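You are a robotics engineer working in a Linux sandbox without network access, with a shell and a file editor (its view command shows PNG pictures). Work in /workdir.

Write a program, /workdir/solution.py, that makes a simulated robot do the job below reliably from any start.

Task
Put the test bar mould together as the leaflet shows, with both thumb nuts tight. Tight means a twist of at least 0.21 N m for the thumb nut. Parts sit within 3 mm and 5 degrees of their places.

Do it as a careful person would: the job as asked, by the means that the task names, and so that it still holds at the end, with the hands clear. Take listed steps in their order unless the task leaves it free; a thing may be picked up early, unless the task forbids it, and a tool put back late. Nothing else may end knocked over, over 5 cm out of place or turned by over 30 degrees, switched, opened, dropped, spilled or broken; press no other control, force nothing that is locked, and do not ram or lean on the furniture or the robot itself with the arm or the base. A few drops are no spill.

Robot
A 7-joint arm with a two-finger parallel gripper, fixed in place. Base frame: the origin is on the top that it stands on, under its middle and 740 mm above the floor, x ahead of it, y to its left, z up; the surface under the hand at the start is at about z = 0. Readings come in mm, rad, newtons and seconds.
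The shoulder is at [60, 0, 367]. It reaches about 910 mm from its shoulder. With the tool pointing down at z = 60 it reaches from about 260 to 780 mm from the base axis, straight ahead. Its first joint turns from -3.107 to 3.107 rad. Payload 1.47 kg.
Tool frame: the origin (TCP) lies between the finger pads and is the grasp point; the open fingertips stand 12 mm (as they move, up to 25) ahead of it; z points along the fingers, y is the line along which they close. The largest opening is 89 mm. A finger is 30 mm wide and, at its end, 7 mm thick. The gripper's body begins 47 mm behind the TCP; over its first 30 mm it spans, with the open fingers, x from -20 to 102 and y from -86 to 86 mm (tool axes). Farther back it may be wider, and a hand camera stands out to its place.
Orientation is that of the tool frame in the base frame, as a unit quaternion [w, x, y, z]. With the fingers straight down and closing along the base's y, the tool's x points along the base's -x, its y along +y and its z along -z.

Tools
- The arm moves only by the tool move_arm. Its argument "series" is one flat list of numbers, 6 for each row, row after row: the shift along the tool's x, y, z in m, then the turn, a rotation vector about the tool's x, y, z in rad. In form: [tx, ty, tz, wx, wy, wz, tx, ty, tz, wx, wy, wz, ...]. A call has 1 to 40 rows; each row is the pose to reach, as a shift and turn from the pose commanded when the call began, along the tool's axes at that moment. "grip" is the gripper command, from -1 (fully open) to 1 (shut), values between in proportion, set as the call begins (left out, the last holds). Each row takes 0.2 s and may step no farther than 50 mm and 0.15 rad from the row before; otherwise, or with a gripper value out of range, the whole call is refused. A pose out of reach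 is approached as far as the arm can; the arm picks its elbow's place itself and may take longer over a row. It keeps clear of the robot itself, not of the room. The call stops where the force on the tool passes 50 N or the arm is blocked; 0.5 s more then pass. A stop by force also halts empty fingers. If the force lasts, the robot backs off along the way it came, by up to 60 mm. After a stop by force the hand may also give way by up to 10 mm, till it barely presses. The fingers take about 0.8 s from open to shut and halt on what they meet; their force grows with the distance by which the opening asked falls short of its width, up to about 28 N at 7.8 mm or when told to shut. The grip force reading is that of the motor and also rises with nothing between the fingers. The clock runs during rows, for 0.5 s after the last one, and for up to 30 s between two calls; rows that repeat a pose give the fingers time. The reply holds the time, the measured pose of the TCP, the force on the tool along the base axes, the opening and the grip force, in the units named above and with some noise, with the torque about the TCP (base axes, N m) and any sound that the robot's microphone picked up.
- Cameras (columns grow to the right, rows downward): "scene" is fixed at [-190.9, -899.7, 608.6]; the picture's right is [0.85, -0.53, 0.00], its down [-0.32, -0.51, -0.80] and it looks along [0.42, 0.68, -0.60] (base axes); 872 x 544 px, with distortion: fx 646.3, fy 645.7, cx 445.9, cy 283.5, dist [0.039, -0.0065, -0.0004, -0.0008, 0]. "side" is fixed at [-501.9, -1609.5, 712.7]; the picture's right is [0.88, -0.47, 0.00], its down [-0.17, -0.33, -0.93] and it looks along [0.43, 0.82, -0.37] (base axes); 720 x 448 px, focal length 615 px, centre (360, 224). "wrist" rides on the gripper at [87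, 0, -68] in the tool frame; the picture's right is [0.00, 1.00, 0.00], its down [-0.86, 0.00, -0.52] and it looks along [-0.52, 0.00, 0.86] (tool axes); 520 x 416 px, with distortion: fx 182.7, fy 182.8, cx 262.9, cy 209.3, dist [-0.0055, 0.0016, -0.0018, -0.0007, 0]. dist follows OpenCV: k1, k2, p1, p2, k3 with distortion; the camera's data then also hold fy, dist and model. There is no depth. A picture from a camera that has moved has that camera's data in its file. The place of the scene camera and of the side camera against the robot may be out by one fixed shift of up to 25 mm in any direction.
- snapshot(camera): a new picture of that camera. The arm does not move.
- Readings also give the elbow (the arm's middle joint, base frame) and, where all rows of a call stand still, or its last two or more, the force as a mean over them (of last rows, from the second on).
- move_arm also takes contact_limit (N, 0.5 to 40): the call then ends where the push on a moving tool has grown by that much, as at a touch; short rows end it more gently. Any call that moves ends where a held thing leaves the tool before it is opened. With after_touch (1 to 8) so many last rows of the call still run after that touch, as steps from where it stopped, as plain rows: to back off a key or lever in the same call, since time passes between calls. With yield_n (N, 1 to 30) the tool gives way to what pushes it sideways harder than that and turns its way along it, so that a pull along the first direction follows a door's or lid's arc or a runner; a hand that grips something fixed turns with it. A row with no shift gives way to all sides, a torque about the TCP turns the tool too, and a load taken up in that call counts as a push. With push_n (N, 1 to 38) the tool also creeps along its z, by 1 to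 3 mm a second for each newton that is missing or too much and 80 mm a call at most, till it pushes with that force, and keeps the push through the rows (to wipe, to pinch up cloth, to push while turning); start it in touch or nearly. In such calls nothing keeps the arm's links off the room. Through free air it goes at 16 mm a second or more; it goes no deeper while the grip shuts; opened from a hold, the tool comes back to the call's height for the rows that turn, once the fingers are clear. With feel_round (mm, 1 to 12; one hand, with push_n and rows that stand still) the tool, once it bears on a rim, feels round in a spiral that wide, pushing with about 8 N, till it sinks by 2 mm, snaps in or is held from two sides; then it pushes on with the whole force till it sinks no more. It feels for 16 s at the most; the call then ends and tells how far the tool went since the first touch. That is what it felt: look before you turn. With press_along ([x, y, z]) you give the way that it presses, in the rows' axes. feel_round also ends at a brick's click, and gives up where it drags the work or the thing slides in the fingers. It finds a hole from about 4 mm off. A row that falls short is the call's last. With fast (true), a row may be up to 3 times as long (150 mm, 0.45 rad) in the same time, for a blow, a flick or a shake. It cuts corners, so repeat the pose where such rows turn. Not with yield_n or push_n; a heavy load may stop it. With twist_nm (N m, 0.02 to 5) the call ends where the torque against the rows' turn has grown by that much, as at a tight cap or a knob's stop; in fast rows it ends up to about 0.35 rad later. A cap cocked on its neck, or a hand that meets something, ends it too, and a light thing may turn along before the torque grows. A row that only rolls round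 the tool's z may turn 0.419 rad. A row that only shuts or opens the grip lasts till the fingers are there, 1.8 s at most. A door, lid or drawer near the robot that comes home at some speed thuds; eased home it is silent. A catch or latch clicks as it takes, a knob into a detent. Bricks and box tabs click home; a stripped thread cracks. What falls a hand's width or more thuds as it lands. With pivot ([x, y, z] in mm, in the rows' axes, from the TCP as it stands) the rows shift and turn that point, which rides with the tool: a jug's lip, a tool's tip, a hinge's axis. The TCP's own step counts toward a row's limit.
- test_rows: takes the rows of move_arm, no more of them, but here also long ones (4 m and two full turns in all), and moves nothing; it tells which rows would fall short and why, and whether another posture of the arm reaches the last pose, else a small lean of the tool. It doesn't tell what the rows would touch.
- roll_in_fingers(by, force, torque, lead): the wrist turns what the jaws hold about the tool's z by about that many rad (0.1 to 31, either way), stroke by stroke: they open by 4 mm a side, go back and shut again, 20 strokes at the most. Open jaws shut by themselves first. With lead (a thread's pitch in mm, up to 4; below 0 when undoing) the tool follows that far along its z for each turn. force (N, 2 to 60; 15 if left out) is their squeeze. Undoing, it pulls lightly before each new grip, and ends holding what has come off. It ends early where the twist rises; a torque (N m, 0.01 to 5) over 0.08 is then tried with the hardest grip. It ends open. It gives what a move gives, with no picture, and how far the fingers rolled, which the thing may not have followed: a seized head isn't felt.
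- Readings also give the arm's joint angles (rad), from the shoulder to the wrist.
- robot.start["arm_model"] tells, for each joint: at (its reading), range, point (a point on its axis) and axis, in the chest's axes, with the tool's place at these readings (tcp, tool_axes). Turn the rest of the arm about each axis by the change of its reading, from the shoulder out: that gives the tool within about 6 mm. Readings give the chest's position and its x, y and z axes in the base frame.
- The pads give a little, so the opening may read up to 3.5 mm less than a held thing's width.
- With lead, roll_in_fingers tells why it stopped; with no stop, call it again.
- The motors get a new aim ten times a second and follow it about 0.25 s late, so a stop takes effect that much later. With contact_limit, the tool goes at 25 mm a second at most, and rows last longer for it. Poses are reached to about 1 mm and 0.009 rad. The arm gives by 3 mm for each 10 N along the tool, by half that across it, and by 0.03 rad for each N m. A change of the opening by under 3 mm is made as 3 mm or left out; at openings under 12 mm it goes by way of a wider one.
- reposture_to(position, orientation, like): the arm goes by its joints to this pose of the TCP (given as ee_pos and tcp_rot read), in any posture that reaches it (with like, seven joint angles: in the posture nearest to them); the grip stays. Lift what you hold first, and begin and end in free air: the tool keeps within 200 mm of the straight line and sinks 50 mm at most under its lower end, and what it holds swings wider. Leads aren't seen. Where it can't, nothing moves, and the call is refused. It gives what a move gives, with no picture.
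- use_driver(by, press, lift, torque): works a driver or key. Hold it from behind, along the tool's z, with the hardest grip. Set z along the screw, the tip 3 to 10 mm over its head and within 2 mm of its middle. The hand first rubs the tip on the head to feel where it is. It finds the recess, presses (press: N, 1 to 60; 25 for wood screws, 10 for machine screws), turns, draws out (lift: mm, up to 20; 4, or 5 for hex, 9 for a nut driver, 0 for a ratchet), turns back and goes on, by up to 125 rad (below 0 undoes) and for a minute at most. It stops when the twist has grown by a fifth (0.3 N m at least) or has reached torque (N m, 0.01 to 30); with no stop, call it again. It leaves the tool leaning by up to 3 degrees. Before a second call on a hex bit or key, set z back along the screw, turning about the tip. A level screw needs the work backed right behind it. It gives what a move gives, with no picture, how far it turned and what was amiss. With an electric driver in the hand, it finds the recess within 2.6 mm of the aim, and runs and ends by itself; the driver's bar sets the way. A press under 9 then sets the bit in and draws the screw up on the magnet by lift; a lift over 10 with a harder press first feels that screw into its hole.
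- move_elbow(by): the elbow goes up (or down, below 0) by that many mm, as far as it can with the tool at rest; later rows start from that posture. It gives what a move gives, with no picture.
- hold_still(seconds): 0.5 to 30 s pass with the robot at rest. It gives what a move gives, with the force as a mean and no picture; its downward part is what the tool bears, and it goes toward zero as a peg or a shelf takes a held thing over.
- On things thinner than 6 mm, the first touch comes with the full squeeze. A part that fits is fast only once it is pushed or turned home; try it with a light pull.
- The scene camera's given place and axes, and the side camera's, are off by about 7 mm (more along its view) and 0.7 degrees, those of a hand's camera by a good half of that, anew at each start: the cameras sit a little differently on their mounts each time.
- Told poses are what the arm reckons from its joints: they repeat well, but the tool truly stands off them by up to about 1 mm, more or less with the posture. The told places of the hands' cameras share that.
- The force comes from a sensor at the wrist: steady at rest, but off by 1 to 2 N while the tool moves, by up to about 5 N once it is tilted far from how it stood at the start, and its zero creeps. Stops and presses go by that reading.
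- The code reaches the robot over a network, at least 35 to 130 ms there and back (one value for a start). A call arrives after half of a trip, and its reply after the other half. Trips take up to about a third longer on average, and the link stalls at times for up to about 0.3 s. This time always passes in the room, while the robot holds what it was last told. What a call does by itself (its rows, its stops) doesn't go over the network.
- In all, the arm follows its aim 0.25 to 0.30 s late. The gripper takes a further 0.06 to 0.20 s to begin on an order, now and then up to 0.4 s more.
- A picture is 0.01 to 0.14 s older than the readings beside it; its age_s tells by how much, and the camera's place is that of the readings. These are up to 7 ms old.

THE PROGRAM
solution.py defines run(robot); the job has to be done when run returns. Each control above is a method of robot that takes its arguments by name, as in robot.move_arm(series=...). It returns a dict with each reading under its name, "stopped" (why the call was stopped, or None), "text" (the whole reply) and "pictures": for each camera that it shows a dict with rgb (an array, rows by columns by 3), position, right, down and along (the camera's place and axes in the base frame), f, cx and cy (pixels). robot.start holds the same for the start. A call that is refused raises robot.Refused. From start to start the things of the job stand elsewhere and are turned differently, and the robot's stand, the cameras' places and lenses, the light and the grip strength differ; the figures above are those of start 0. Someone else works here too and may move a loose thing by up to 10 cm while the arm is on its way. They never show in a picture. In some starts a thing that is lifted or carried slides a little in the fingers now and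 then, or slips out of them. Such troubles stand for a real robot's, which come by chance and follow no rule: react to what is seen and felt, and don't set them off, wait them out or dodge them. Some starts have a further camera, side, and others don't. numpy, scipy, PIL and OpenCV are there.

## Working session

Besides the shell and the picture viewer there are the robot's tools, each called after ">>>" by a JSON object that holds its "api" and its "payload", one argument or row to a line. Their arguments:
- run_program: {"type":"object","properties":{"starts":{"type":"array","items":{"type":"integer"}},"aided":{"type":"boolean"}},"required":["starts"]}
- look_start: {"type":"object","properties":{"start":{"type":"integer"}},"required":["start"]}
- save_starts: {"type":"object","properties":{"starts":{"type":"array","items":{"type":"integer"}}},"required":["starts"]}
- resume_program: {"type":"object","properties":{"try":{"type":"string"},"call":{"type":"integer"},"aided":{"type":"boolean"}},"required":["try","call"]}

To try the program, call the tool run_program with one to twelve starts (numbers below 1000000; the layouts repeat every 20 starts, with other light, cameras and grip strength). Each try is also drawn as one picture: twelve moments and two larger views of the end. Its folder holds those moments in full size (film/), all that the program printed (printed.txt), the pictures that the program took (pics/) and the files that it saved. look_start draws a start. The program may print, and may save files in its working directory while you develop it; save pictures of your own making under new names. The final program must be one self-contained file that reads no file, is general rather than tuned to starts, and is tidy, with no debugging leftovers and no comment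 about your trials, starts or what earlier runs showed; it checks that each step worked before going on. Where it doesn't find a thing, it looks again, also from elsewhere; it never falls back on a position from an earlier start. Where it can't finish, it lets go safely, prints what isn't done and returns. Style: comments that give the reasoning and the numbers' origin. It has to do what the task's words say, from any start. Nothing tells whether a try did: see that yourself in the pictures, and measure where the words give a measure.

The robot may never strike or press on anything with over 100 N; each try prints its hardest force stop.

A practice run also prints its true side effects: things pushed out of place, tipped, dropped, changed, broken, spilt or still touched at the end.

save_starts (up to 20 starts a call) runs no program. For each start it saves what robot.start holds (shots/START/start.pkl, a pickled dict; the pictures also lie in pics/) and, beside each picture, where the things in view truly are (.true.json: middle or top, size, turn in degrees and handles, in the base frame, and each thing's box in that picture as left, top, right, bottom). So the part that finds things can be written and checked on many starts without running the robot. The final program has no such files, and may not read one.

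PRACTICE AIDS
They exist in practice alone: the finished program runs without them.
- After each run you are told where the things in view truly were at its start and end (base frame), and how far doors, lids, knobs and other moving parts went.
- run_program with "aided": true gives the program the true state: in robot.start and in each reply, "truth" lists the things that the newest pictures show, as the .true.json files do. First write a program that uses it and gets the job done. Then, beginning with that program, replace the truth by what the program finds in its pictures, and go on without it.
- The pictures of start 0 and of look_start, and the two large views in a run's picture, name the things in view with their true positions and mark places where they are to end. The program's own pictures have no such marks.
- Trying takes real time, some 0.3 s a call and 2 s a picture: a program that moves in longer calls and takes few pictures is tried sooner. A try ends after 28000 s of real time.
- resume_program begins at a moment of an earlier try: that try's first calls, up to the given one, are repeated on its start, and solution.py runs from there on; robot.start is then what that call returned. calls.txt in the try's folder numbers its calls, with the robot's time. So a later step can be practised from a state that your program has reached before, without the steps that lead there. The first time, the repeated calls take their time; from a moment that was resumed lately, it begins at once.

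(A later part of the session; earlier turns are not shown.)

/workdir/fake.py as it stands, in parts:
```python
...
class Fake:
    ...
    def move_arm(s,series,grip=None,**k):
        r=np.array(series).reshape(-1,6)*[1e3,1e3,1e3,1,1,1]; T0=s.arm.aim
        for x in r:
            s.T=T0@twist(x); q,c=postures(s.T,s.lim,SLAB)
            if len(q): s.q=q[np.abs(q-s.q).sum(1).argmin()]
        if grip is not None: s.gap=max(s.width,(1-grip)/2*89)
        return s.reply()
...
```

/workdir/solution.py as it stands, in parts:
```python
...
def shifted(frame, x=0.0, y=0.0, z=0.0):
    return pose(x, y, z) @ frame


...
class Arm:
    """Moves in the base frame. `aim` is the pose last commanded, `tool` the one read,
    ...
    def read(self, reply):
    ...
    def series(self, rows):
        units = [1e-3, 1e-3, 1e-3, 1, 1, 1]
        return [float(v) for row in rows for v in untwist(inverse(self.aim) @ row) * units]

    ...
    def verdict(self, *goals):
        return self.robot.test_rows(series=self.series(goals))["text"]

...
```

>>> {"api": "run_program", "payload": {
  "starts": [212,213,214,215,216,217,218,219,225,231,234,245]
}}

```text
start 212: the program ran to its end; ended at 974 s after 675 calls; force stops 0; side effects: none; picture: runs/054_start212/film.png
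truly, at the start (base frame, mm): slotted end bar middle [307.0, -80.0, 11.0], turned -80.0 degrees; clamp strap middle [228.0, 64.0, 5.0], turned -91.0 degrees; slotted end bar middle [267.0, 12.0, 11.0], turned -89.0 degrees; clamp strap middle [228.0, 156.0, 5.0], turned -113.0 degrees; divider strip middle [281.0, -464.0, 23.0], turned -89.0 degrees; divider strip middle [313.0, -464.0, 23.0], turned -89.0 degrees; divider strip middle [345.0, -463.0, 23.0], turned -89.0 degrees; divider strip middle [377.0, -463.0, 23.0], turned -89.0 degrees; divider strip middle [409.0, -463.0, 23.0], turned -89.0 degrees; stop block middle [74.0, -561.0, 19.0], turned -87.0 degrees; stop block middle [219.0, -478.0, 19.0], turned -116.0 degrees; stop block middle [206.0, -620.0, 19.0], turned -107.0 degrees; thumb nut middle [91.0, -696.0, 9.0], turned -118.0 degrees; thumb nut middle [334.0, -681.0, 9.0], turned -104.0 degrees; divider holder middle [345.0, -463.0, 10.0], turned -89.0 degrees; mould base plate middle [240.0, -250.0, 33.0], turned -90.0 degrees
truly, at the end (base frame, mm): slotted end bar middle [240.0, -172.0, 29.0], turned 90.0 degrees; clamp strap middle [240.0, -328.0, 45.0], turned -90.0 degrees; slotted end bar middle [240.0, -328.0, 29.0], turned -90.0 degrees; clamp strap middle [240.0, -174.0, 45.0], turned -90.0 degrees; divider strip middle [266.0, -249.0, 29.0], turned -90.0 degrees; divider strip middle [241.0, -250.0, 29.0], turned -90.0 degrees; divider strip middle [214.0, -251.0, 29.0], turned 90.0 degrees; divider strip middle [189.0, -251.0, 29.0], turned 90.0 degrees; divider strip middle [293.0, -251.0, 29.0], turned 90.0 degrees; stop block middle [227.0, -265.0, 37.0], turned 180.0 degrees; stop block middle [253.0, -240.0, 37.0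], turned -180.0 degrees; stop block middle [201.0, -291.0, 37.0], turned -180.0 degrees; thumb nut middle [240.0, -173.0, 59.0], turned 21.0 degrees; thumb nut middle [240.0, -327.0, 59.0], turned -107.0 degrees; mould base plate middle [240.0, -250.0, 33.0], turned -90.0 degrees; divider holder middle [345.0, -463.0, 10.0], turned -89.0 degrees
Trying again: the part has left the fingers
Done: the mould is together and both thumb nuts are tight.

start 213: the program ran to its end; ended at 1005 s after 679 calls; force stops 0; side effects: none; picture: runs/054_start213/film.png
truly, at the start (base frame, mm): slotted end bar middle [193.0, -182.0, 11.0], turned -100.0 degrees; clamp strap middle [197.0, -16.0, 5.0], turned -90.0 degrees; slotted end bar middle [197.0, -93.0, 11.0], turned -87.0 degrees; clamp strap middle [307.0, 50.0, 5.0], turned -82.0 degrees; divider strip middle [170.0, -560.0, 23.0], turned -88.0 degrees; divider strip middle [202.0, -559.0, 23.0], turned -88.0 degrees; divider strip middle [233.0, -558.0, 23.0], turned -88.0 degrees; divider strip middle [265.0, -557.0, 23.0], turned -88.0 degrees; divider strip middle [297.0, -556.0, 23.0], turned -88.0 degrees; stop block middle [66.0, -715.0, 19.0], turned -88.0 degrees; stop block middle [247.0, -696.0, 19.0], turned -87.0 degrees; stop block middle [405.0, -709.0, 19.0], turned -61.0 degrees; thumb nut middle [124.0, -712.0, 9.0], turned -86.0 degrees; thumb nut middle [166.0, -772.0, 9.0], turned -103.0 degrees; leaflet middle [468.0, -354.0, 133.0], turned -82.0 degrees; mould base plate middle [240.0, -350.0, 33.0], turned -90.0 degrees
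truly, at the end (base frame, mm): slotted end bar middle [241.0, -272.0, 29.0], turned 90.0 degrees; clamp strap middle [241.0, -428.0, 45.0], turned -90.0 degrees; slotted end bar middle [240.0, -428.0, 29.0], turned -90.0 degrees; clamp strap middle [241.0, -272.0, 45.0], turned 90.0 degrees; divider strip middle [267.0, -349.0, 29.0], turned -90.0 degrees; divider strip middle [241.0, -349.0, 29.0], turned -90.0 degrees; divider strip middle [214.0, -351.0, 29.0], turned -90.0 degrees; divider strip middle [292.0, -351.0, 29.0], turned -90.0 degrees; divider strip middle [188.0, -351.0, 29.0], turned -90.0 degrees; stop block middle [200.0, -391.0, 37.0], turned -90.0 degrees; stop block middle [227.0, -366.0, 37.0], turned 0.0 degrees; stop block middle [254.0, -340.0, 37.0], turned 90.0 degrees; thumb nut middle [240.0, -273.0, 59.0], turned 68.0 degrees; thumb nut middle [240.0, -427.0, 59.0], turned 92.0 degrees; mould base plate middle [240.0, -350.0, 33.0], turned -90.0 degrees; divider holder middle [233.0, -558.0, 10.0], turned -88.0 degrees
Trying again: the arm fell short of a pose
Done: the mould is together and both thumb nuts are tight.

start 214: the program ran to its end; ended at 1014 s after 670 calls; force stops 0; side effects: none; picture: runs/054_start214/film.png
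truly, at the start (base frame, mm): slotted end bar middle [212.0, 110.0, 11.0], turned -85.0 degrees; clamp strap middle [107.0, 272.0, 5.0], turned -91.0 degrees; slotted end bar middle [334.0, 211.0, 11.0], turned -87.0 degrees; clamp strap middle [279.0, 382.0, 5.0], turned -71.0 degrees; divider strip middle [97.0, -271.0, 23.0], turned -107.0 degrees; divider strip middle [128.0, -280.0, 23.0], turned -107.0 degrees; divider strip middle [158.0, -289.0, 23.0], turned -107.0 degrees; divider strip middle [189.0, -299.0, 23.0], turned -107.0 degrees; divider strip middle [220.0, -308.0, 23.0], turned -107.0 degrees; stop block middle [258.0, -451.0, 19.0], turned -131.0 degrees; stop block middle [286.0, -330.0, 19.0], turned -93.0 degrees; stop block middle [301.0, -440.0, 19.0], turned -67.0 degrees; thumb nut middle [173.0, -459.0, 9.0], turned -99.0 degrees; thumb nut middle [348.0, -448.0, 9.0], turned -67.0 degrees; leaflet middle [471.0, -172.0, 133.0], turned -94.0 degrees; mould base plate middle [240.0, -50.0, 33.0], turned -90.0 degrees
truly, at the end (base frame, mm): slotted end bar middle [239.0, 27.0, 29.0], turned 90.0 degrees; clamp strap middle [239.0, 28.0, 45.0], turned -90.0 degrees; slotted end bar middle [240.0, -127.0, 29.0], turned -90.0 degrees; clamp strap middle [239.0, -127.0, 45.0], turned -90.0 degrees; divider strip middle [188.0, -50.0, 29.0], turned -90.0 degrees; divider strip middle [214.0, -51.0, 29.0], turned -90.0 degrees; divider strip middle [240.0, -51.0, 29.0], turned -90.0 degrees; divider strip middle [266.0, -50.0, 29.0], turned -90.0 degrees; divider strip middle [291.0, -51.0, 29.0], turned -90.0 degrees; stop block middle [227.0, -65.0, 37.0], turned -180.0 degrees; stop block middle [201.0, -89.0, 37.0], turned 1.0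 degrees; stop block middle [253.0, -40.0, 37.0], turned -89.0 degrees; thumb nut middle [240.0, 27.0, 59.0], turned -46.0 degrees; thumb nut middle [239.0, -127.0, 59.0], turned -66.0 degrees; mould base plate middle [240.0, -50.0, 33.0], turned -90.0 degrees; leaflet middle [471.0, -172.0, 133.0], turned -94.0 degrees
Done: the mould is together and both thumb nuts are tight.

start 215: the program ran to its end; ended at 997 s after 681 calls; force stops 0; side effects: none; picture: runs/054_start215/film.png
truly, at the start (base frame, mm): slotted end bar middle [289.0, 28.0, 11.0], turned -86.0 degrees; clamp strap middle [211.0, 178.0, 5.0], turned -94.0 degrees; slotted end bar middle [264.0, 99.0, 11.0], turned -78.0 degrees; clamp strap middle [177.0, 266.0, 5.0], turned -105.0 degrees; divider strip middle [301.0, -404.0, 23.0], turned -58.0 degrees; divider strip middle [328.0, -387.0, 23.0], turned -58.0 degrees; divider strip middle [355.0, -370.0, 23.0], turned -58.0 degrees; divider strip middle [382.0, -352.0, 23.0], turned -58.0 degrees; divider strip middle [409.0, -335.0, 23.0], turned -58.0 degrees; stop block middle [158.0, -504.0, 19.0], turned -115.0 degrees; stop block middle [231.0, -529.0, 19.0], turned -95.0 degrees; stop block middle [202.0, -470.0, 19.0], turned -110.0 degrees; thumb nut middle [189.0, -566.0, 9.0], turned -103.0 degrees; thumb nut middle [297.0, -606.0, 9.0], turned -53.0 degrees; leaflet middle [589.0, -107.0, 133.0], turned -90.0 degrees; mould base plate middle [240.0, -150.0, 33.0], turned -90.0 degrees
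truly, at the end (base frame, mm): slotted end bar middle [240.0, -73.0, 29.0], turned 90.0 degrees; clamp strap middle [240.0, -227.0, 45.0], turned -90.0 degrees; slotted end bar middle [240.0, -228.0, 29.0], turned -90.0 degrees; clamp strap middle [239.0, -74.0, 45.0], turned -90.0 degrees; divider strip middle [266.0, -150.0, 29.0], turned -90.0 degrees; divider strip middle [188.0, -151.0, 29.0], turned -90.0 degrees; divider strip middle [214.0, -151.0, 29.0], turned -90.0 degrees; divider strip middle [240.0, -151.0, 29.0], turned -90.0 degrees; divider strip middle [293.0, -151.0, 29.0], turned -90.0 degrees; stop block middle [226.0, -166.0, 37.0], turned -90.0 degrees; stop block middle [201.0, -191.0, 37.0], turned -90.0 degrees; stop block middle [253.0, -141.0, 37.0], turned -90.0 degrees; thumb nut middle [240.0, -73.0, 59.0], turned -67.0 degrees; thumb nut middle [240.0, -227.0, 59.0], turned -63.0 degrees; mould base plate middle [240.0, -150.0, 33.0], turned -90.0 degrees; divider holder middle [355.0, -370.0, 10.0], turned -58.0 degrees
Trying again: the fingers did not get to the clamp strap
Done: the mould is together and both thumb nuts are tight.

start 216: the program ran to its end; ended at 1306 s after 854 calls; force stops 0; side effects: none; picture: runs/054_start216/film.png
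truly, at the start (base frame, mm): slotted end bar middle [186.0, 210.0, 11.0], turned -100.0 degrees; clamp strap middle [244.0, 368.0, 5.0], turned -84.0 degrees; slotted end bar middle [173.0, 302.0, 11.0], turned -87.0 degrees; clamp strap middle [125.0, 461.0, 5.0], turned -80.0 degrees; divider strip middle [208.0, -174.0, 23.0], turned -80.0 degrees; divider strip middle [239.0, -168.0, 23.0], turned -80.0 degrees; divider strip middle [271.0, -163.0, 23.0], turned -80.0 degrees; divider strip middle [302.0, -157.0, 23.0], turned -80.0 degrees; divider strip middle [334.0, -151.0, 23.0], turned -80.0 degrees; stop block middle [75.0, -310.0, 19.0], turned -69.0 degrees; stop block middle [302.0, -260.0, 19.0], turned -110.0 degrees; stop block middle [196.0, -326.0, 19.0], turned -114.0 degrees; thumb nut middle [139.0, -250.0, 9.0], turned -84.0 degrees; thumb nut middle [143.0, -376.0, 9.0], turned -71.0 degrees; divider holder middle [271.0, -163.0, 10.0], turned -80.0 degrees; leaflet middle [571.0, -70.0, 133.0], turned -98.0 degrees
truly, at the end (base frame, mm): slotted end bar middle [240.0, 128.0, 29.0], turned 90.0 degrees; clamp strap middle [241.0, -27.0, 45.0], turned -90.0 degrees; slotted end bar middle [240.0, -27.0, 29.0], turned -90.0 degrees; clamp strap middle [241.0, 128.0, 45.0], turned -90.0 degrees; divider strip middle [266.0, 51.0, 29.0], turned 90.0 degrees; divider strip middle [214.0, 51.0, 29.0], turned 90.0 degrees; divider strip middle [241.0, 51.0, 29.0], turned 90.0 degrees; divider strip middle [292.0, 51.0, 29.0], turned 90.0 degrees; divider strip middle [188.0, 51.0, 29.0], turned 90.0 degrees; stop block middle [202.0, 10.0, 37.0], turned 0.0 degrees; stop block middle [227.0, 35.0, 37.0], turned -90.0 degrees; stop block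 middle [253.0, 60.0, 37.0], turned -90.0 degrees; thumb nut middle [240.0, 127.0, 59.0], turned 8.0 degrees; thumb nut middle [240.0, -27.0, 59.0], turned 88.0 degrees; mould base plate middle [240.0, 50.0, 33.0], turned -90.0 degrees; divider holder middle [271.0, -163.0, 10.0], turned -80.0 degrees
Trying again: the part has left the fingers
Trying again: the part has left the fingers
Trying again: the part has left the fingers
Trying again: the part has left the fingers
Done: the mould is together and both thumb nuts are tight.

start 217: the program ran to its end; ended at 1038 s after 704 calls; force stops 0; side effects: none; picture: runs/054_start217/film.png
truly, at the start (base frame, mm): slotted end bar middle [241.0, 296.0, 11.0], turned -97.0 degrees; clamp strap middle [239.0, 465.0, 5.0], turned -97.0 degrees; slotted end bar middle [235.0, 386.0, 11.0], turned -101.0 degrees; clamp strap middle [110.0, 551.0, 5.0], turned -80.0 degrees; divider strip middle [175.0, -78.0, 23.0], turned -72.0 degrees; divider strip middle [206.0, -68.0, 23.0], turned -72.0 degrees; divider strip middle [236.0, -58.0, 23.0], turned -72.0 degrees; divider strip middle [266.0, -48.0, 23.0], turned -72.0 degrees; divider strip middle [297.0, -38.0, 23.0], turned -72.0 degrees; stop block middle [83.0, -157.0, 19.0], turned -128.0 degrees; stop block middle [241.0, -202.0, 19.0], turned -91.0 degrees; stop block middle [287.0, -175.0, 19.0], turned -93.0 degrees; thumb nut middle [74.0, -269.0, 9.0], turned -125.0 degrees; thumb nut middle [259.0, -248.0, 9.0], turned -91.0 degrees; leaflet middle [495.0, 130.0, 133.0], turned -81.0 degrees; divider holder middle [236.0, -58.0, 10.0], turned -72.0 degrees
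truly, at the end (base frame, mm): slotted end bar middle [240.0, 228.0, 29.0], turned 90.0 degrees; clamp strap middle [240.0, 228.0, 45.0], turned -90.0 degrees; slotted end bar middle [239.0, 72.0, 29.0], turned -90.0 degrees; clamp strap middle [240.0, 73.0, 45.0], turned -90.0 degrees; divider strip middle [292.0, 151.0, 29.0], turned 90.0 degrees; divider strip middle [265.0, 149.0, 29.0], turned 90.0 degrees; divider strip middle [239.0, 149.0, 29.0], turned 90.0 degrees; divider strip middle [214.0, 151.0, 29.0], turned 90.0 degrees; divider strip middle [187.0, 150.0, 29.0], turned 90.0 degrees; stop block middle [252.0, 161.0, 37.0], turned 89.0 degrees; stop block middle [227.0, 135.0, 37.0], turned -90.0 degrees; stop block middle [201.0, 110.0, 37.0], turned -90.0 degrees; thumb nut middle [240.0, 73.0, 59.0], turned -28.0 degrees; thumb nut middle [240.0, 227.0, 59.0], turned 128.0 degrees; mould base plate middle [240.0, 150.0, 33.0], turned -90.0 degrees; leaflet middle [495.0, 130.0, 133.0], turned -81.0 degrees
Trying again: the part has left the fingers
Done: the mould is together and both thumb nuts are tight.

start 218: the program ran to its end; ended at 167 s after 79 calls; force stops 0; side effects: none; picture: runs/054_start218/film.png
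truly, at the start (base frame, mm): slotted end bar middle [235.0, -92.0, 11.0], turned -96.0 degrees; clamp strap middle [264.0, 77.0, 5.0], turned -95.0 degrees; slotted end bar middle [285.0, 9.0, 11.0], turned -94.0 degrees; clamp strap middle [234.0, 144.0, 5.0], turned -86.0 degrees; divider strip middle [136.0, -499.0, 23.0], turned -79.0 degrees; divider strip middle [168.0, -493.0, 23.0], turned -79.0 degrees; divider strip middle [199.0, -486.0, 23.0], turned -79.0 degrees; divider strip middle [230.0, -480.0, 23.0], turned -79.0 degrees; divider strip middle [262.0, -473.0, 23.0], turned -79.0 degrees; stop block middle [153.0, -601.0, 19.0], turned -89.0 degrees; stop block middle [236.0, -637.0, 19.0], turned -117.0 degrees; stop block middle [193.0, -630.0, 19.0], turned -112.0 degrees; thumb nut middle [179.0, -687.0, 9.0], turned -80.0 degrees; thumb nut middle [377.0, -561.0, 9.0], turned -86.0 degrees; leaflet middle [535.0, -298.0, 133.0], turned -86.0 degrees; mould base plate middle [240.0, -250.0, 33.0], turned -90.0 degrees
truly, at the end (base frame, mm): slotted end bar middle [235.0, -92.0, 11.0], turned -96.0 degrees; clamp strap middle [264.0, 77.0, 5.0], turned -95.0 degrees; slotted end bar middle [240.0, -173.0, 29.0], turned 91.0 degrees; clamp strap middle [234.0, 144.0, 5.0], turned -86.0 degrees; divider strip middle [136.0, -499.0, 23.0], turned -79.0 degrees; divider strip middle [168.0, -493.0, 23.0], turned -79.0 degrees; divider strip middle [199.0, -486.0, 23.0], turned -79.0 degrees; divider strip middle [230.0, -480.0, 23.0], turned -79.0 degrees; divider strip middle [262.0, -473.0, 23.0], turned -79.0 degrees; stop block middle [153.0, -601.0, 19.0], turned -89.0 degrees; stop block middle [236.0, -637.0, 19.0], turned -117.0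 degrees; stop block middle [193.0, -630.0, 19.0], turned -112.0 degrees; thumb nut middle [179.0, -687.0, 9.0], turned -80.0 degrees; thumb nut middle [377.0, -561.0, 9.0], turned -86.0 degrees; mould base plate middle [240.0, -250.0, 33.0], turned -90.0 degrees; leaflet middle [535.0, -298.0, 133.0], turned -86.0 degrees
Trying again: the arm fell short of a pose
Trying again: the arm fell short of a pose
Trying again: the arm fell short of a pose
Trying again: the arm fell short of a pose
Trying again: the arm fell short of a pose
Trying again: the arm fell short of a pose
Trying again: the arm fell short of a pose
Trying again: the arm fell short of a pose
Trying again: the arm fell short of a pose
Trying again: the arm fell short of a pose
Trying again: the arm fell short of a pose
Trying again: the arm fell short of a pose
Not done: the end bars, dividers, stop blocks, clamp straps, thumb nuts (it went wrong twelve times).

start 219: the program ran to its end; ended at 1171 s after 748 calls; force stops 0; side effects: none; picture: runs/054_start219/film.png
truly, at the start (base frame, mm): slotted end bar middle [636.0, -307.0, 11.0], turned 147.0 degrees; clamp strap middle [785.0, -387.0, 5.0], turned 134.0 degrees; slotted end bar middle [777.0, -284.0, 11.0], turned 120.0 degrees; clamp strap middle [654.0, -540.0, 5.0], turned 104.0 degrees; divider strip middle [395.0, 57.0, 23.0], turned 155.0 degrees; divider strip middle [382.0, 28.0, 23.0], turned 155.0 degrees; divider strip middle [369.0, -1.0, 23.0], turned 155.0 degrees; divider strip middle [355.0, -30.0, 23.0], turned 155.0 degrees; divider strip middle [342.0, -59.0, 23.0], turned 155.0 degrees; stop block middle [429.0, 129.0, 19.0], turned 160.0 degrees; stop block middle [205.0, 46.0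, 19.0], turned 147.0 degrees; stop block middle [288.0, -107.0, 19.0], turned 117.0 degrees; thumb nut middle [229.0, 163.0, 9.0], turned 136.0 degrees; thumb nut middle [293.0, 174.0, 9.0], turned 108.0 degrees; mould base plate middle [502.0, -205.0, 33.0], turned 135.0 degrees; divider holder middle [369.0, -1.0, 10.0], turned 155.0 degrees
truly, at the end (base frame, mm): slotted end bar middle [447.0, -150.0, 29.0], turned 135.0 degrees; clamp strap middle [557.0, -259.0, 45.0], turned -45.0 degrees; slotted end bar middle [557.0, -260.0, 29.0], turned -45.0 degrees; clamp strap middle [448.0, -150.0, 45.0], turned -45.0 degrees; divider strip middle [538.0, -168.0, 29.0], turned -45.0 degrees; divider strip middle [521.0, -187.0, 29.0], turned 135.0 degrees; divider strip middle [503.0, -205.0, 29.0], turned -45.0 degrees; divider strip middle [484.0, -224.0, 29.0], turned -45.0 degrees; divider strip middle [466.0, -242.0, 29.0], turned 135.0 degrees; stop block middle [500.0, -221.0, 37.0], turned 135.0 degrees; stop block middle [502.0, -149.0, 37.0], turned 135.0 degrees; stop block middle [500.0, -185.0, 37.0], turned 45.0 degrees; thumb nut middle [556.0, -259.0, 59.0], turned 94.0 degrees; thumb nut middle [448.0, -151.0, 59.0], turned 45.0 degrees; mould base plate middle [502.0, -205.0, 33.0], turned 135.0 degrees; leaflet middle [329.0, -379.0, 133.0], turned 131.0 degrees
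Trying again: the fingers did not get to the end bar
Done: the mould is together and both thumb nuts are tight.

start 225: the program ran to its end; ended at 1061 s after 764 calls; force stops 0; side effects: none; picture: runs/054_start225/film.png
truly, at the start (base frame, mm): slotted end bar middle [692.0, -320.0, 11.0], turned -180.0 degrees; clamp strap middle [758.0, -130.0, 5.0], turned 150.0 degrees; slotted end bar middle [775.0, -309.0, 11.0], turned -173.0 degrees; clamp strap middle [870.0, -105.0, 5.0], turned 162.0 degrees; divider strip middle [322.0, -263.0, 23.0], turned -164.0 degrees; divider strip middle [331.0, -294.0, 23.0], turned -164.0 degrees; divider strip middle [340.0, -325.0, 23.0], turned -164.0 degrees; divider strip middle [348.0, -355.0, 23.0], turned -164.0 degrees; divider strip middle [357.0, -386.0, 23.0], turned -164.0 degrees; stop block middle [185.0, -157.0, 19.0], turned -176.0 degrees; stop block middle [281.0, -157.0, 19.0], turned -169.0 degrees; stop block middle [192.0, -231.0, 19.0], turned 173.0 degrees; thumb nut middle [93.0, -315.0, 9.0], turned -156.0 degrees; thumb nut middle [118.0, -237.0, 9.0], turned 158.0 degrees; mould base plate middle [550.0, -240.0, 33.0], turned 180.0 degrees
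truly, at the end (base frame, mm): slotted end bar middle [472.0, -241.0, 29.0], turned 180.0 degrees; clamp strap middle [472.0, -241.0, 45.0], turned 180.0 degrees; slotted end bar middle [627.0, -241.0, 29.0], turned 0.0 degrees; clamp strap middle [627.0, -241.0, 45.0], turned 0.0 degrees; divider strip middle [551.0, -188.0, 29.0], turned -180.0 degrees; divider strip middle [551.0, -214.0, 29.0], turned 180.0 degrees; divider strip middle [551.0, -240.0, 29.0], turned 0.0 degrees; divider strip middle [551.0, -267.0, 29.0], turned 0.0 degrees; divider strip middle [551.0, -292.0, 29.0], turned -180.0 degrees; stop block middle [560.0, -253.0, 37.0], turned 0.0 degrees; stop block middle [535.0, -227.0, 37.0], turned 0.0 degrees; stop block middle [511.0, -201.0, 37.0], turned 90.0 degrees; thumb nut middle [473.0, -240.0, 59.0], turned -49.0 degrees; thumb nut middle [627.0, -240.0, 59.0], turned -172.0 degrees; mould base plate middle [550.0, -240.0, 33.0], turned 180.0 degrees; divider holder middle [340.0, -324.0, 10.0], turned -164.0 degrees
Trying again: the fingers did not get to the end bar
Done: the mould is together and both thumb nuts are tight.

start 231: the program ran to its end; ended at 1060 s after 708 calls; force stops 0; side effects: none; picture: runs/054_start231/film.png
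truly, at the start (base frame, mm): slotted end bar middle [612.0, -341.0, 11.0], turned 135.0 degrees; clamp strap middle [804.0, -366.0, 5.0], turned 129.0 degrees; slotted end bar middle [757.0, -298.0, 11.0], turned 121.0 degrees; clamp strap middle [704.0, -504.0, 5.0], turned 108.0 degrees; divider strip middle [411.0, 13.0, 23.0], turned 120.0 degrees; divider strip middle [384.0, -3.0, 23.0], turned 120.0 degrees; divider strip middle [356.0, -19.0, 23.0], turned 120.0 degrees; divider strip middle [328.0, -35.0, 23.0], turned 120.0 degrees; divider strip middle [301.0, -51.0, 23.0], turned 120.0 degrees; stop block middle [379.0, 149.0, 19.0], turned 107.0 degrees; stop block middle [243.0, 81.0, 19.0], turned 99.0 degrees; stop block middle [207.0, -25.0, 19.0], turned -174.0 degrees; thumb nut middle [291.0, 204.0, 9.0], turned 152.0 degrees; thumb nut middle [164.0, 52.0, 9.0], turned 140.0 degrees; divider holder middle [356.0, -19.0, 10.0], turned 120.0 degrees
truly, at the end (base frame, mm): slotted end bar middle [447.0, -150.0, 29.0], turned 135.0 degrees; clamp strap middle [557.0, -260.0, 45.0], turned -45.0 degrees; slotted end bar middle [557.0, -260.0, 29.0], turned -45.0 degrees; clamp strap middle [448.0, -150.0, 45.0], turned 135.0 degrees; divider strip middle [484.0, -224.0, 29.0], turned -45.0 degrees; divider strip middle [501.0, -204.0, 29.0], turned -45.0 degrees; divider strip middle [466.0, -242.0, 29.0], turned 135.0 degrees; divider strip middle [521.0, -187.0, 29.0], turned -45.0 degrees; divider strip middle [539.0, -168.0, 29.0], turned 135.0 degrees; stop block middle [501.0, -221.0, 37.0], turned -135.0 degrees; stop block middle [501.0, -186.0, 37.0], turned -45.0 degrees; stop block middle [502.0, -149.0, 37.0], turned 135.0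 degrees; thumb nut middle [448.0, -151.0, 59.0], turned 9.0 degrees; thumb nut middle [557.0, -259.0, 59.0], turned 112.0 degrees; mould base plate middle [502.0, -205.0, 33.0], turned 135.0 degrees; leaflet middle [313.0, -508.0, 133.0], turned 140.0 degrees
Trying again: the arm fell short of a pose
Done: the mould is together and both thumb nuts are tight.

start 234: the program ran to its end; ended at 648 s after 326 calls; force stops 0; side effects: none; picture: runs/054_start234/film.png
truly, at the start (base frame, mm): slotted end bar middle [212.0, 110.0, 11.0], turned -85.0 degrees; clamp strap middle [107.0, 272.0, 5.0], turned -91.0 degrees; slotted end bar middle [334.0, 211.0, 11.0], turned -87.0 degrees; clamp strap middle [279.0, 382.0, 5.0], turned -71.0 degrees; divider strip middle [97.0, -271.0, 23.0], turned -107.0 degrees; divider strip middle [128.0, -280.0, 23.0], turned -107.0 degrees; divider strip middle [158.0, -289.0, 23.0], turned -107.0 degrees; divider strip middle [189.0, -299.0, 23.0], turned -107.0 degrees; divider strip middle [220.0, -308.0, 23.0], turned -107.0 degrees; stop block middle [258.0, -451.0, 19.0], turned -131.0 degrees; stop block middle [286.0, -330.0, 19.0], turned -93.0 degrees; stop block middle [301.0, -440.0, 19.0], turned -67.0 degrees; thumb nut middle [173.0, -459.0, 9.0], turned -99.0 degrees; thumb nut middle [348.0, -448.0, 9.0], turned -67.0 degrees; leaflet middle [471.0, -171.0, 133.0], turned -94.0 degrees; mould base plate middle [240.0, -50.0, 33.0], turned -90.0 degrees
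truly, at the end (base frame, mm): slotted end bar middle [240.0, 27.0, 29.0], turned 90.0 degrees; clamp strap middle [107.0, 272.0, 5.0], turned -91.0 degrees; slotted end bar middle [240.0, -128.0, 29.0], turned -90.0 degrees; clamp strap middle [279.0, 382.0, 5.0], turned -71.0 degrees; divider strip middle [213.0, -51.0, 29.0], turned -90.0 degrees; divider strip middle [240.0, -51.0, 29.0], turned -90.0 degrees; divider strip middle [158.0, -289.0, 23.0], turned -107.0 degrees; divider strip middle [254.0, -236.0, 24.0], turned -97.0 degrees; divider strip middle [187.0, -51.0, 29.0], turned -90.0 degrees; stop block middle [258.0, -451.0, 19.0], turned -131.0 degrees; stop block middle [286.0, -330.0, 19.0], turned -93.0 degrees; stop block middle [301.0, -440.0, 19.0], turned -67.0 degrees; thumb nut middle [173.0, -459.0, 9.0], turned -99.0 degrees; thumb nut middle [348.0, -448.0, 9.0], turned -67.0 degrees; divider holder middle [158.0, -289.0, 10.0], turned -107.0 degrees; mould base plate middle [240.0, -50.0, 33.0], turned -90.0 degrees
Trying again: the part has left the fingers
Trying again: the fingers can't get at the divider on its side
Trying again: the fingers can't get at the divider on its side
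Trying again: the fingers can't get at the divider on its side
Trying again: the fingers can't get at the divider on its side
Trying again: the fingers can't get at the divider on its side
Trying again: the fingers can't get at the divider on its side
Trying again: the fingers can't get at the divider on its side
Trying again: the fingers can't get at the divider on its side
Trying again: the fingers can't get at the divider on its side
Trying again: the fingers can't get at the divider on its side
Trying again: the fingers can't get at the divider on its side
Not done: the dividers, stop blocks, clamp straps, thumb nuts (it went wrong twelve times).

start 245: the program ran to its end; ended at 1041 s after 727 calls; force stops 0; side effects: none; picture: runs/054_start245/film.png
truly, at the start (base frame, mm): slotted end bar middle [692.0, -320.0, 11.0], turned -180.0 degrees; clamp strap middle [758.0, -130.0, 5.0], turned 150.0 degrees; slotted end bar middle [775.0, -309.0, 11.0], turned -173.0 degrees; clamp strap middle [870.0, -105.0, 5.0], turned 162.0 degrees; divider strip middle [322.0, -263.0, 23.0], turned -164.0 degrees; divider strip middle [331.0, -294.0, 23.0], turned -164.0 degrees; divider strip middle [340.0, -325.0, 23.0], turned -164.0 degrees; divider strip middle [348.0, -355.0, 23.0], turned -164.0 degrees; divider strip middle [357.0, -386.0, 23.0], turned -164.0 degrees; stop block middle [185.0, -157.0, 19.0], turned -176.0 degrees; stop block middle [281.0, -157.0, 19.0], turned -169.0 degrees; stop block middle [192.0, -231.0, 19.0], turned 173.0 degrees; thumb nut middle [93.0, -315.0, 9.0], turned -156.0 degrees; thumb nut middle [118.0, -237.0, 9.0], turned 158.0 degrees; mould base plate middle [550.0, -240.0, 33.0], turned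 180.0 degrees; divider holder middle [340.0, -325.0, 10.0], turned -164.0 degrees
truly, at the end (base frame, mm): slotted end bar middle [473.0, -240.0, 29.0], turned 180.0 degrees; clamp strap middle [473.0, -241.0, 45.0], turned 180.0 degrees; slotted end bar middle [627.0, -241.0, 29.0], turned 0.0 degrees; clamp strap middle [627.0, -241.0, 45.0], turned 0.0 degrees; divider strip middle [550.0, -214.0, 29.0], turned 180.0 degrees; divider strip middle [551.0, -189.0, 29.0], turned 180.0 degrees; divider strip middle [551.0, -240.0, 29.0], turned 0.0 degrees; divider strip middle [551.0, -266.0, 29.0], turned 0.0 degrees; divider strip middle [551.0, -292.0, 29.0], turned 180.0 degrees; stop block middle [535.0, -227.0, 37.0], turned 0.0 degrees; stop block middle [561.0, -253.0, 37.0], turned 0.0 degrees; stop block middle [510.0, -201.0, 37.0], turned 0.0 degrees; thumb nut middle [473.0, -240.0, 59.0], turned 22.0 degrees; thumb nut middle [627.0, -240.0, 59.0], turned 160.0 degrees; mould base plate middle [550.0, -240.0, 33.0], turned 180.0 degrees; divider holder middle [340.0, -324.0, 10.0], turned -164.0 degrees
Trying again: a part is no longer where it was
Done: the mould is together and both thumb nuts are tight.
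```

```bash
cd /workdir; sed -n 44,80p runs/054_start218/calls.txt; ls runs/054_start218/pics | tail -8 | tr '\n' ' '; tail -32 runs/054_start234/calls.txt | tr '\n' ';'; ls runs/054_start234/pics | sort -n | tail -12 | tr '\n' ' '; python - <<'E'
import cv2,numpy as np,glob,os
def last(d,n): return [cv2.imread(f) for f in sorted(glob.glob(d+'/pics/*_wrist.png'),key=lambda f:int(os.path.basename(f).split('_')[0]))[-n:]]
I=last('runs/054_start218',3)+last('runs/054_start234',3)
cv2.imwrite('v/a.png',np.vstack([np.hstack(I[:3]),np.hstack(I[3:])]))
E
```

```text
44 110.8 s reposture_to
45 112.0 s reposture_to
46 113.2 s reposture_to
47 114.4 s reposture_to
48 115.5 s reposture_to
49 116.6 s reposture_to
50 116.7 s snapshot
51 118.1 s reposture_to
52 119.8 s reposture_to
53 121.2 s reposture_to
54 121.4 s test_rows
55 123.1 s move_arm
56 124.6 s move_arm
57 124.8 s snapshot
58 125.8 s move_arm
59 127.2 s move_arm
60 149.3 s move_arm
61 151.1 s move_arm
62 153.4 s move_arm
63 154.3 s move_arm
64 155.2 s move_arm
65 156.1 s move_arm
66 157.0 s move_arm
67 157.8 s move_arm
68 158.7 s move_arm
69 159.6 s move_arm
70 160.5 s move_arm
71 161.4 s move_arm
72 162.2 s move_arm
73 163.1 s move_arm
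74 164.0 s move_arm
75 164.9 s move_arm
76 165.7 s move_arm
77 166.6 s move_arm
78 166.8 s test_rows
050_wrist.json 050_wrist.png 053_wrist.json 053_wrist.png 064_wrist.json 064_wrist.png 073_wrist.json 073_wrist.png 294 551.5 s reposture_to;295 551.6 s snapshot;296 553.2 s reposture_to;297 554.6 s reposture_to;298 556.1 s reposture_to;299 557.5 s reposture_to;300 558.8 s reposture_to;301 558.9 s snapshot;302 568.4 s reposture_to;303 569.9 s reposture_to;304 570.0 s snapshot;305 572.1 s reposture_to;306 574.5 s reposture_to;307 574.6 s snapshot;308 576.9 s reposture_to;309 578.6 s reposture_to;310 580.1 s reposture_to;311 581.5 s reposture_to;312 581.6 s snapshot;313 595.2 s move_arm;314 599.9 s move_arm;315 605.0 s move_arm;316 609.7 s move_arm;317 614.1 s move_arm;318 618.8 s move_arm;319 623.4 s move_arm;320 628.3 s move_arm;321 633.0 s move_arm;322 637.8 s move_arm;323 642.5 s move_arm;324 646.6 s test_rows;325 647.7 s move_arm;331_wrist.json 331_wrist.png 335_wrist.json 335_wrist.png 341_wrist.json 341_wrist.png 344_wrist.json 344_wrist.png 348_wrist.json 348_wrist.png 353_wrist.json 353_wrist.png 
```

View /workdir/runs/054_start218/film.png

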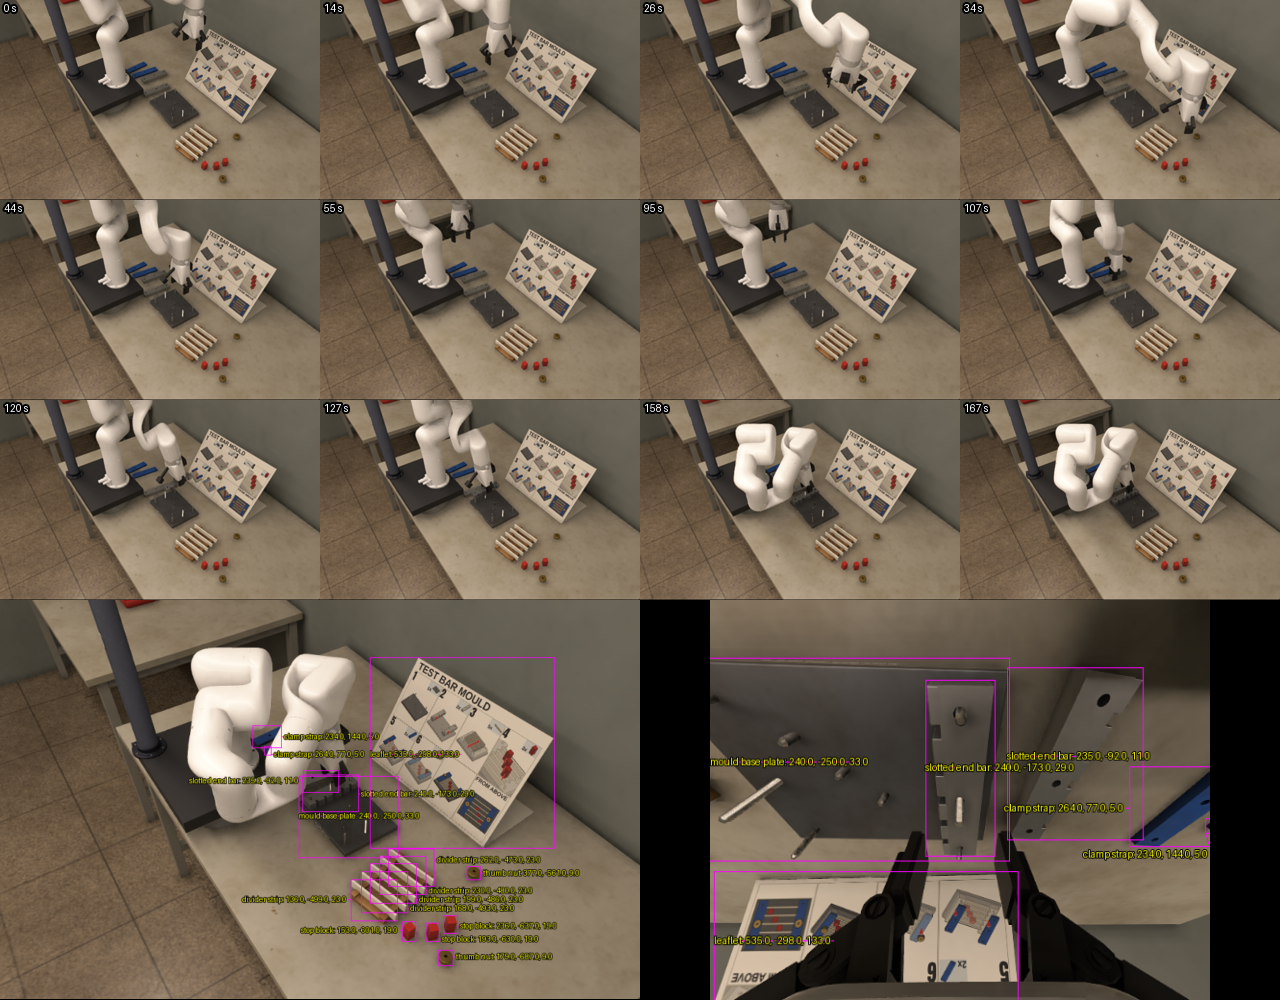

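View /workdir/v/a.png

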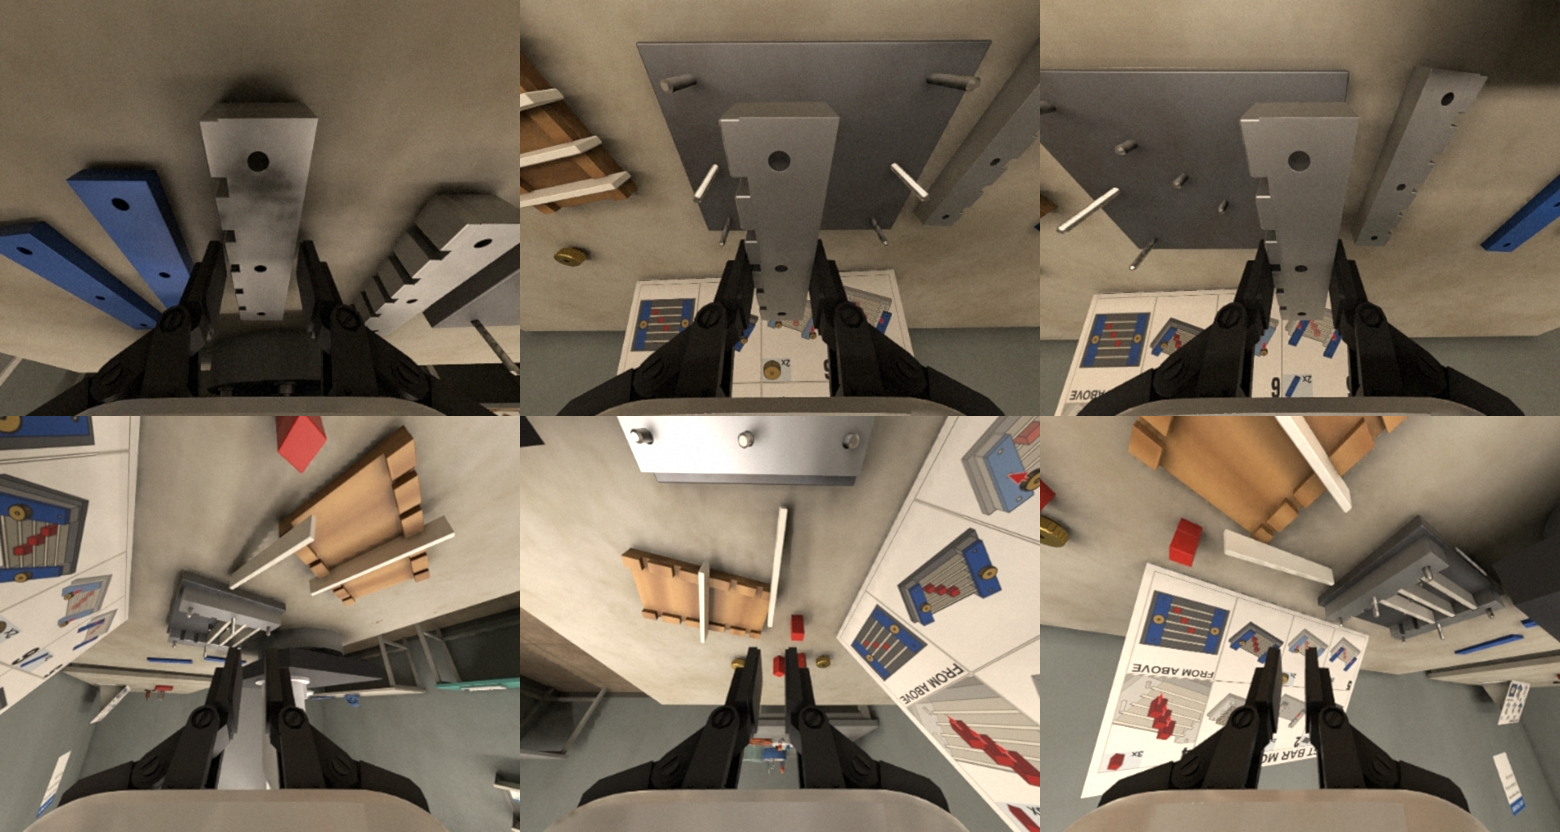

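```bash
cd /workdir && cp solution.py bak/release_054.py && ./build.sh >/dev/null && cat >> solution.py <<'E'

def run(robot):
    P=builtins.print
    def tell(n,r): P(n,np.round(r['joint angles'],2),np.round(r['ee_pos']),np.round(r['elbow']),np.round(r['force'],1),r['finger_gap'],r['stopped'],r['text'][:0])
    robot.start.setdefault('arm_model',{'range':RANGE}); arm=Arm(robot); tell('start',robot.start); P(robot.start['text'][:400])
    P(arm.verdict(shifted(arm.aim,z=40))[:500])
    for by in (100,300,300):
        r=robot.move_elbow(by=by); tell('elbow',r); arm.read(r); P(r['text'][:200]); P(arm.verdict(shifted(arm.aim,z=40))[:300])
    r=robot.move_arm(series=arm.series([shifted(arm.aim,z=z) for z in (15,30,45,60)])); tell('up',r)
    raise SystemError('probe')
E
grep -n "^RANGE\|RANGE *=" solution.py dev_*.py build.sh | head -3; cat build.sh
```

```text
build.sh:9:print('RANGE = %r'%np.array(pickle.load(open('shots/0/start.pkl','rb'))['arm_model']['range']).tolist())
#!/bin/bash
# usage: build.sh [-r TRY TIME] [extra dev files]   development build
R=""; if [ "$1" == "-r" ]; then R=$2; T=$3; shift 3; fi
cat src/[a-y]_*.py dev_run.py > solution.py
if [ -n "$R" ]; then python3 - "$R" "$T" >> solution.py <<'P'
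import sys,base64,pickle,glob,numpy as np
r=glob.glob('runs/%s*'%sys.argv[1])[0]
print('STATE = %r'%base64.b64encode(open('%s/state_%s.pkl'%(r,sys.argv[2]),'rb').read()))
print('RANGE = %r'%np.array(pickle.load(open('shots/0/start.pkl','rb'))['arm_model']['range']).tolist())
print(r,[l.strip() for l in open(r+'/calls.txt') if abs(float(l.split()[1])-float(sys.argv[2]))<0.11],file=sys.stderr)
P
fi
[ $# -gt 0 ] && cat "$@" >> solution.py; python3 -m py_compile solution.py && wc -l solution.py
```

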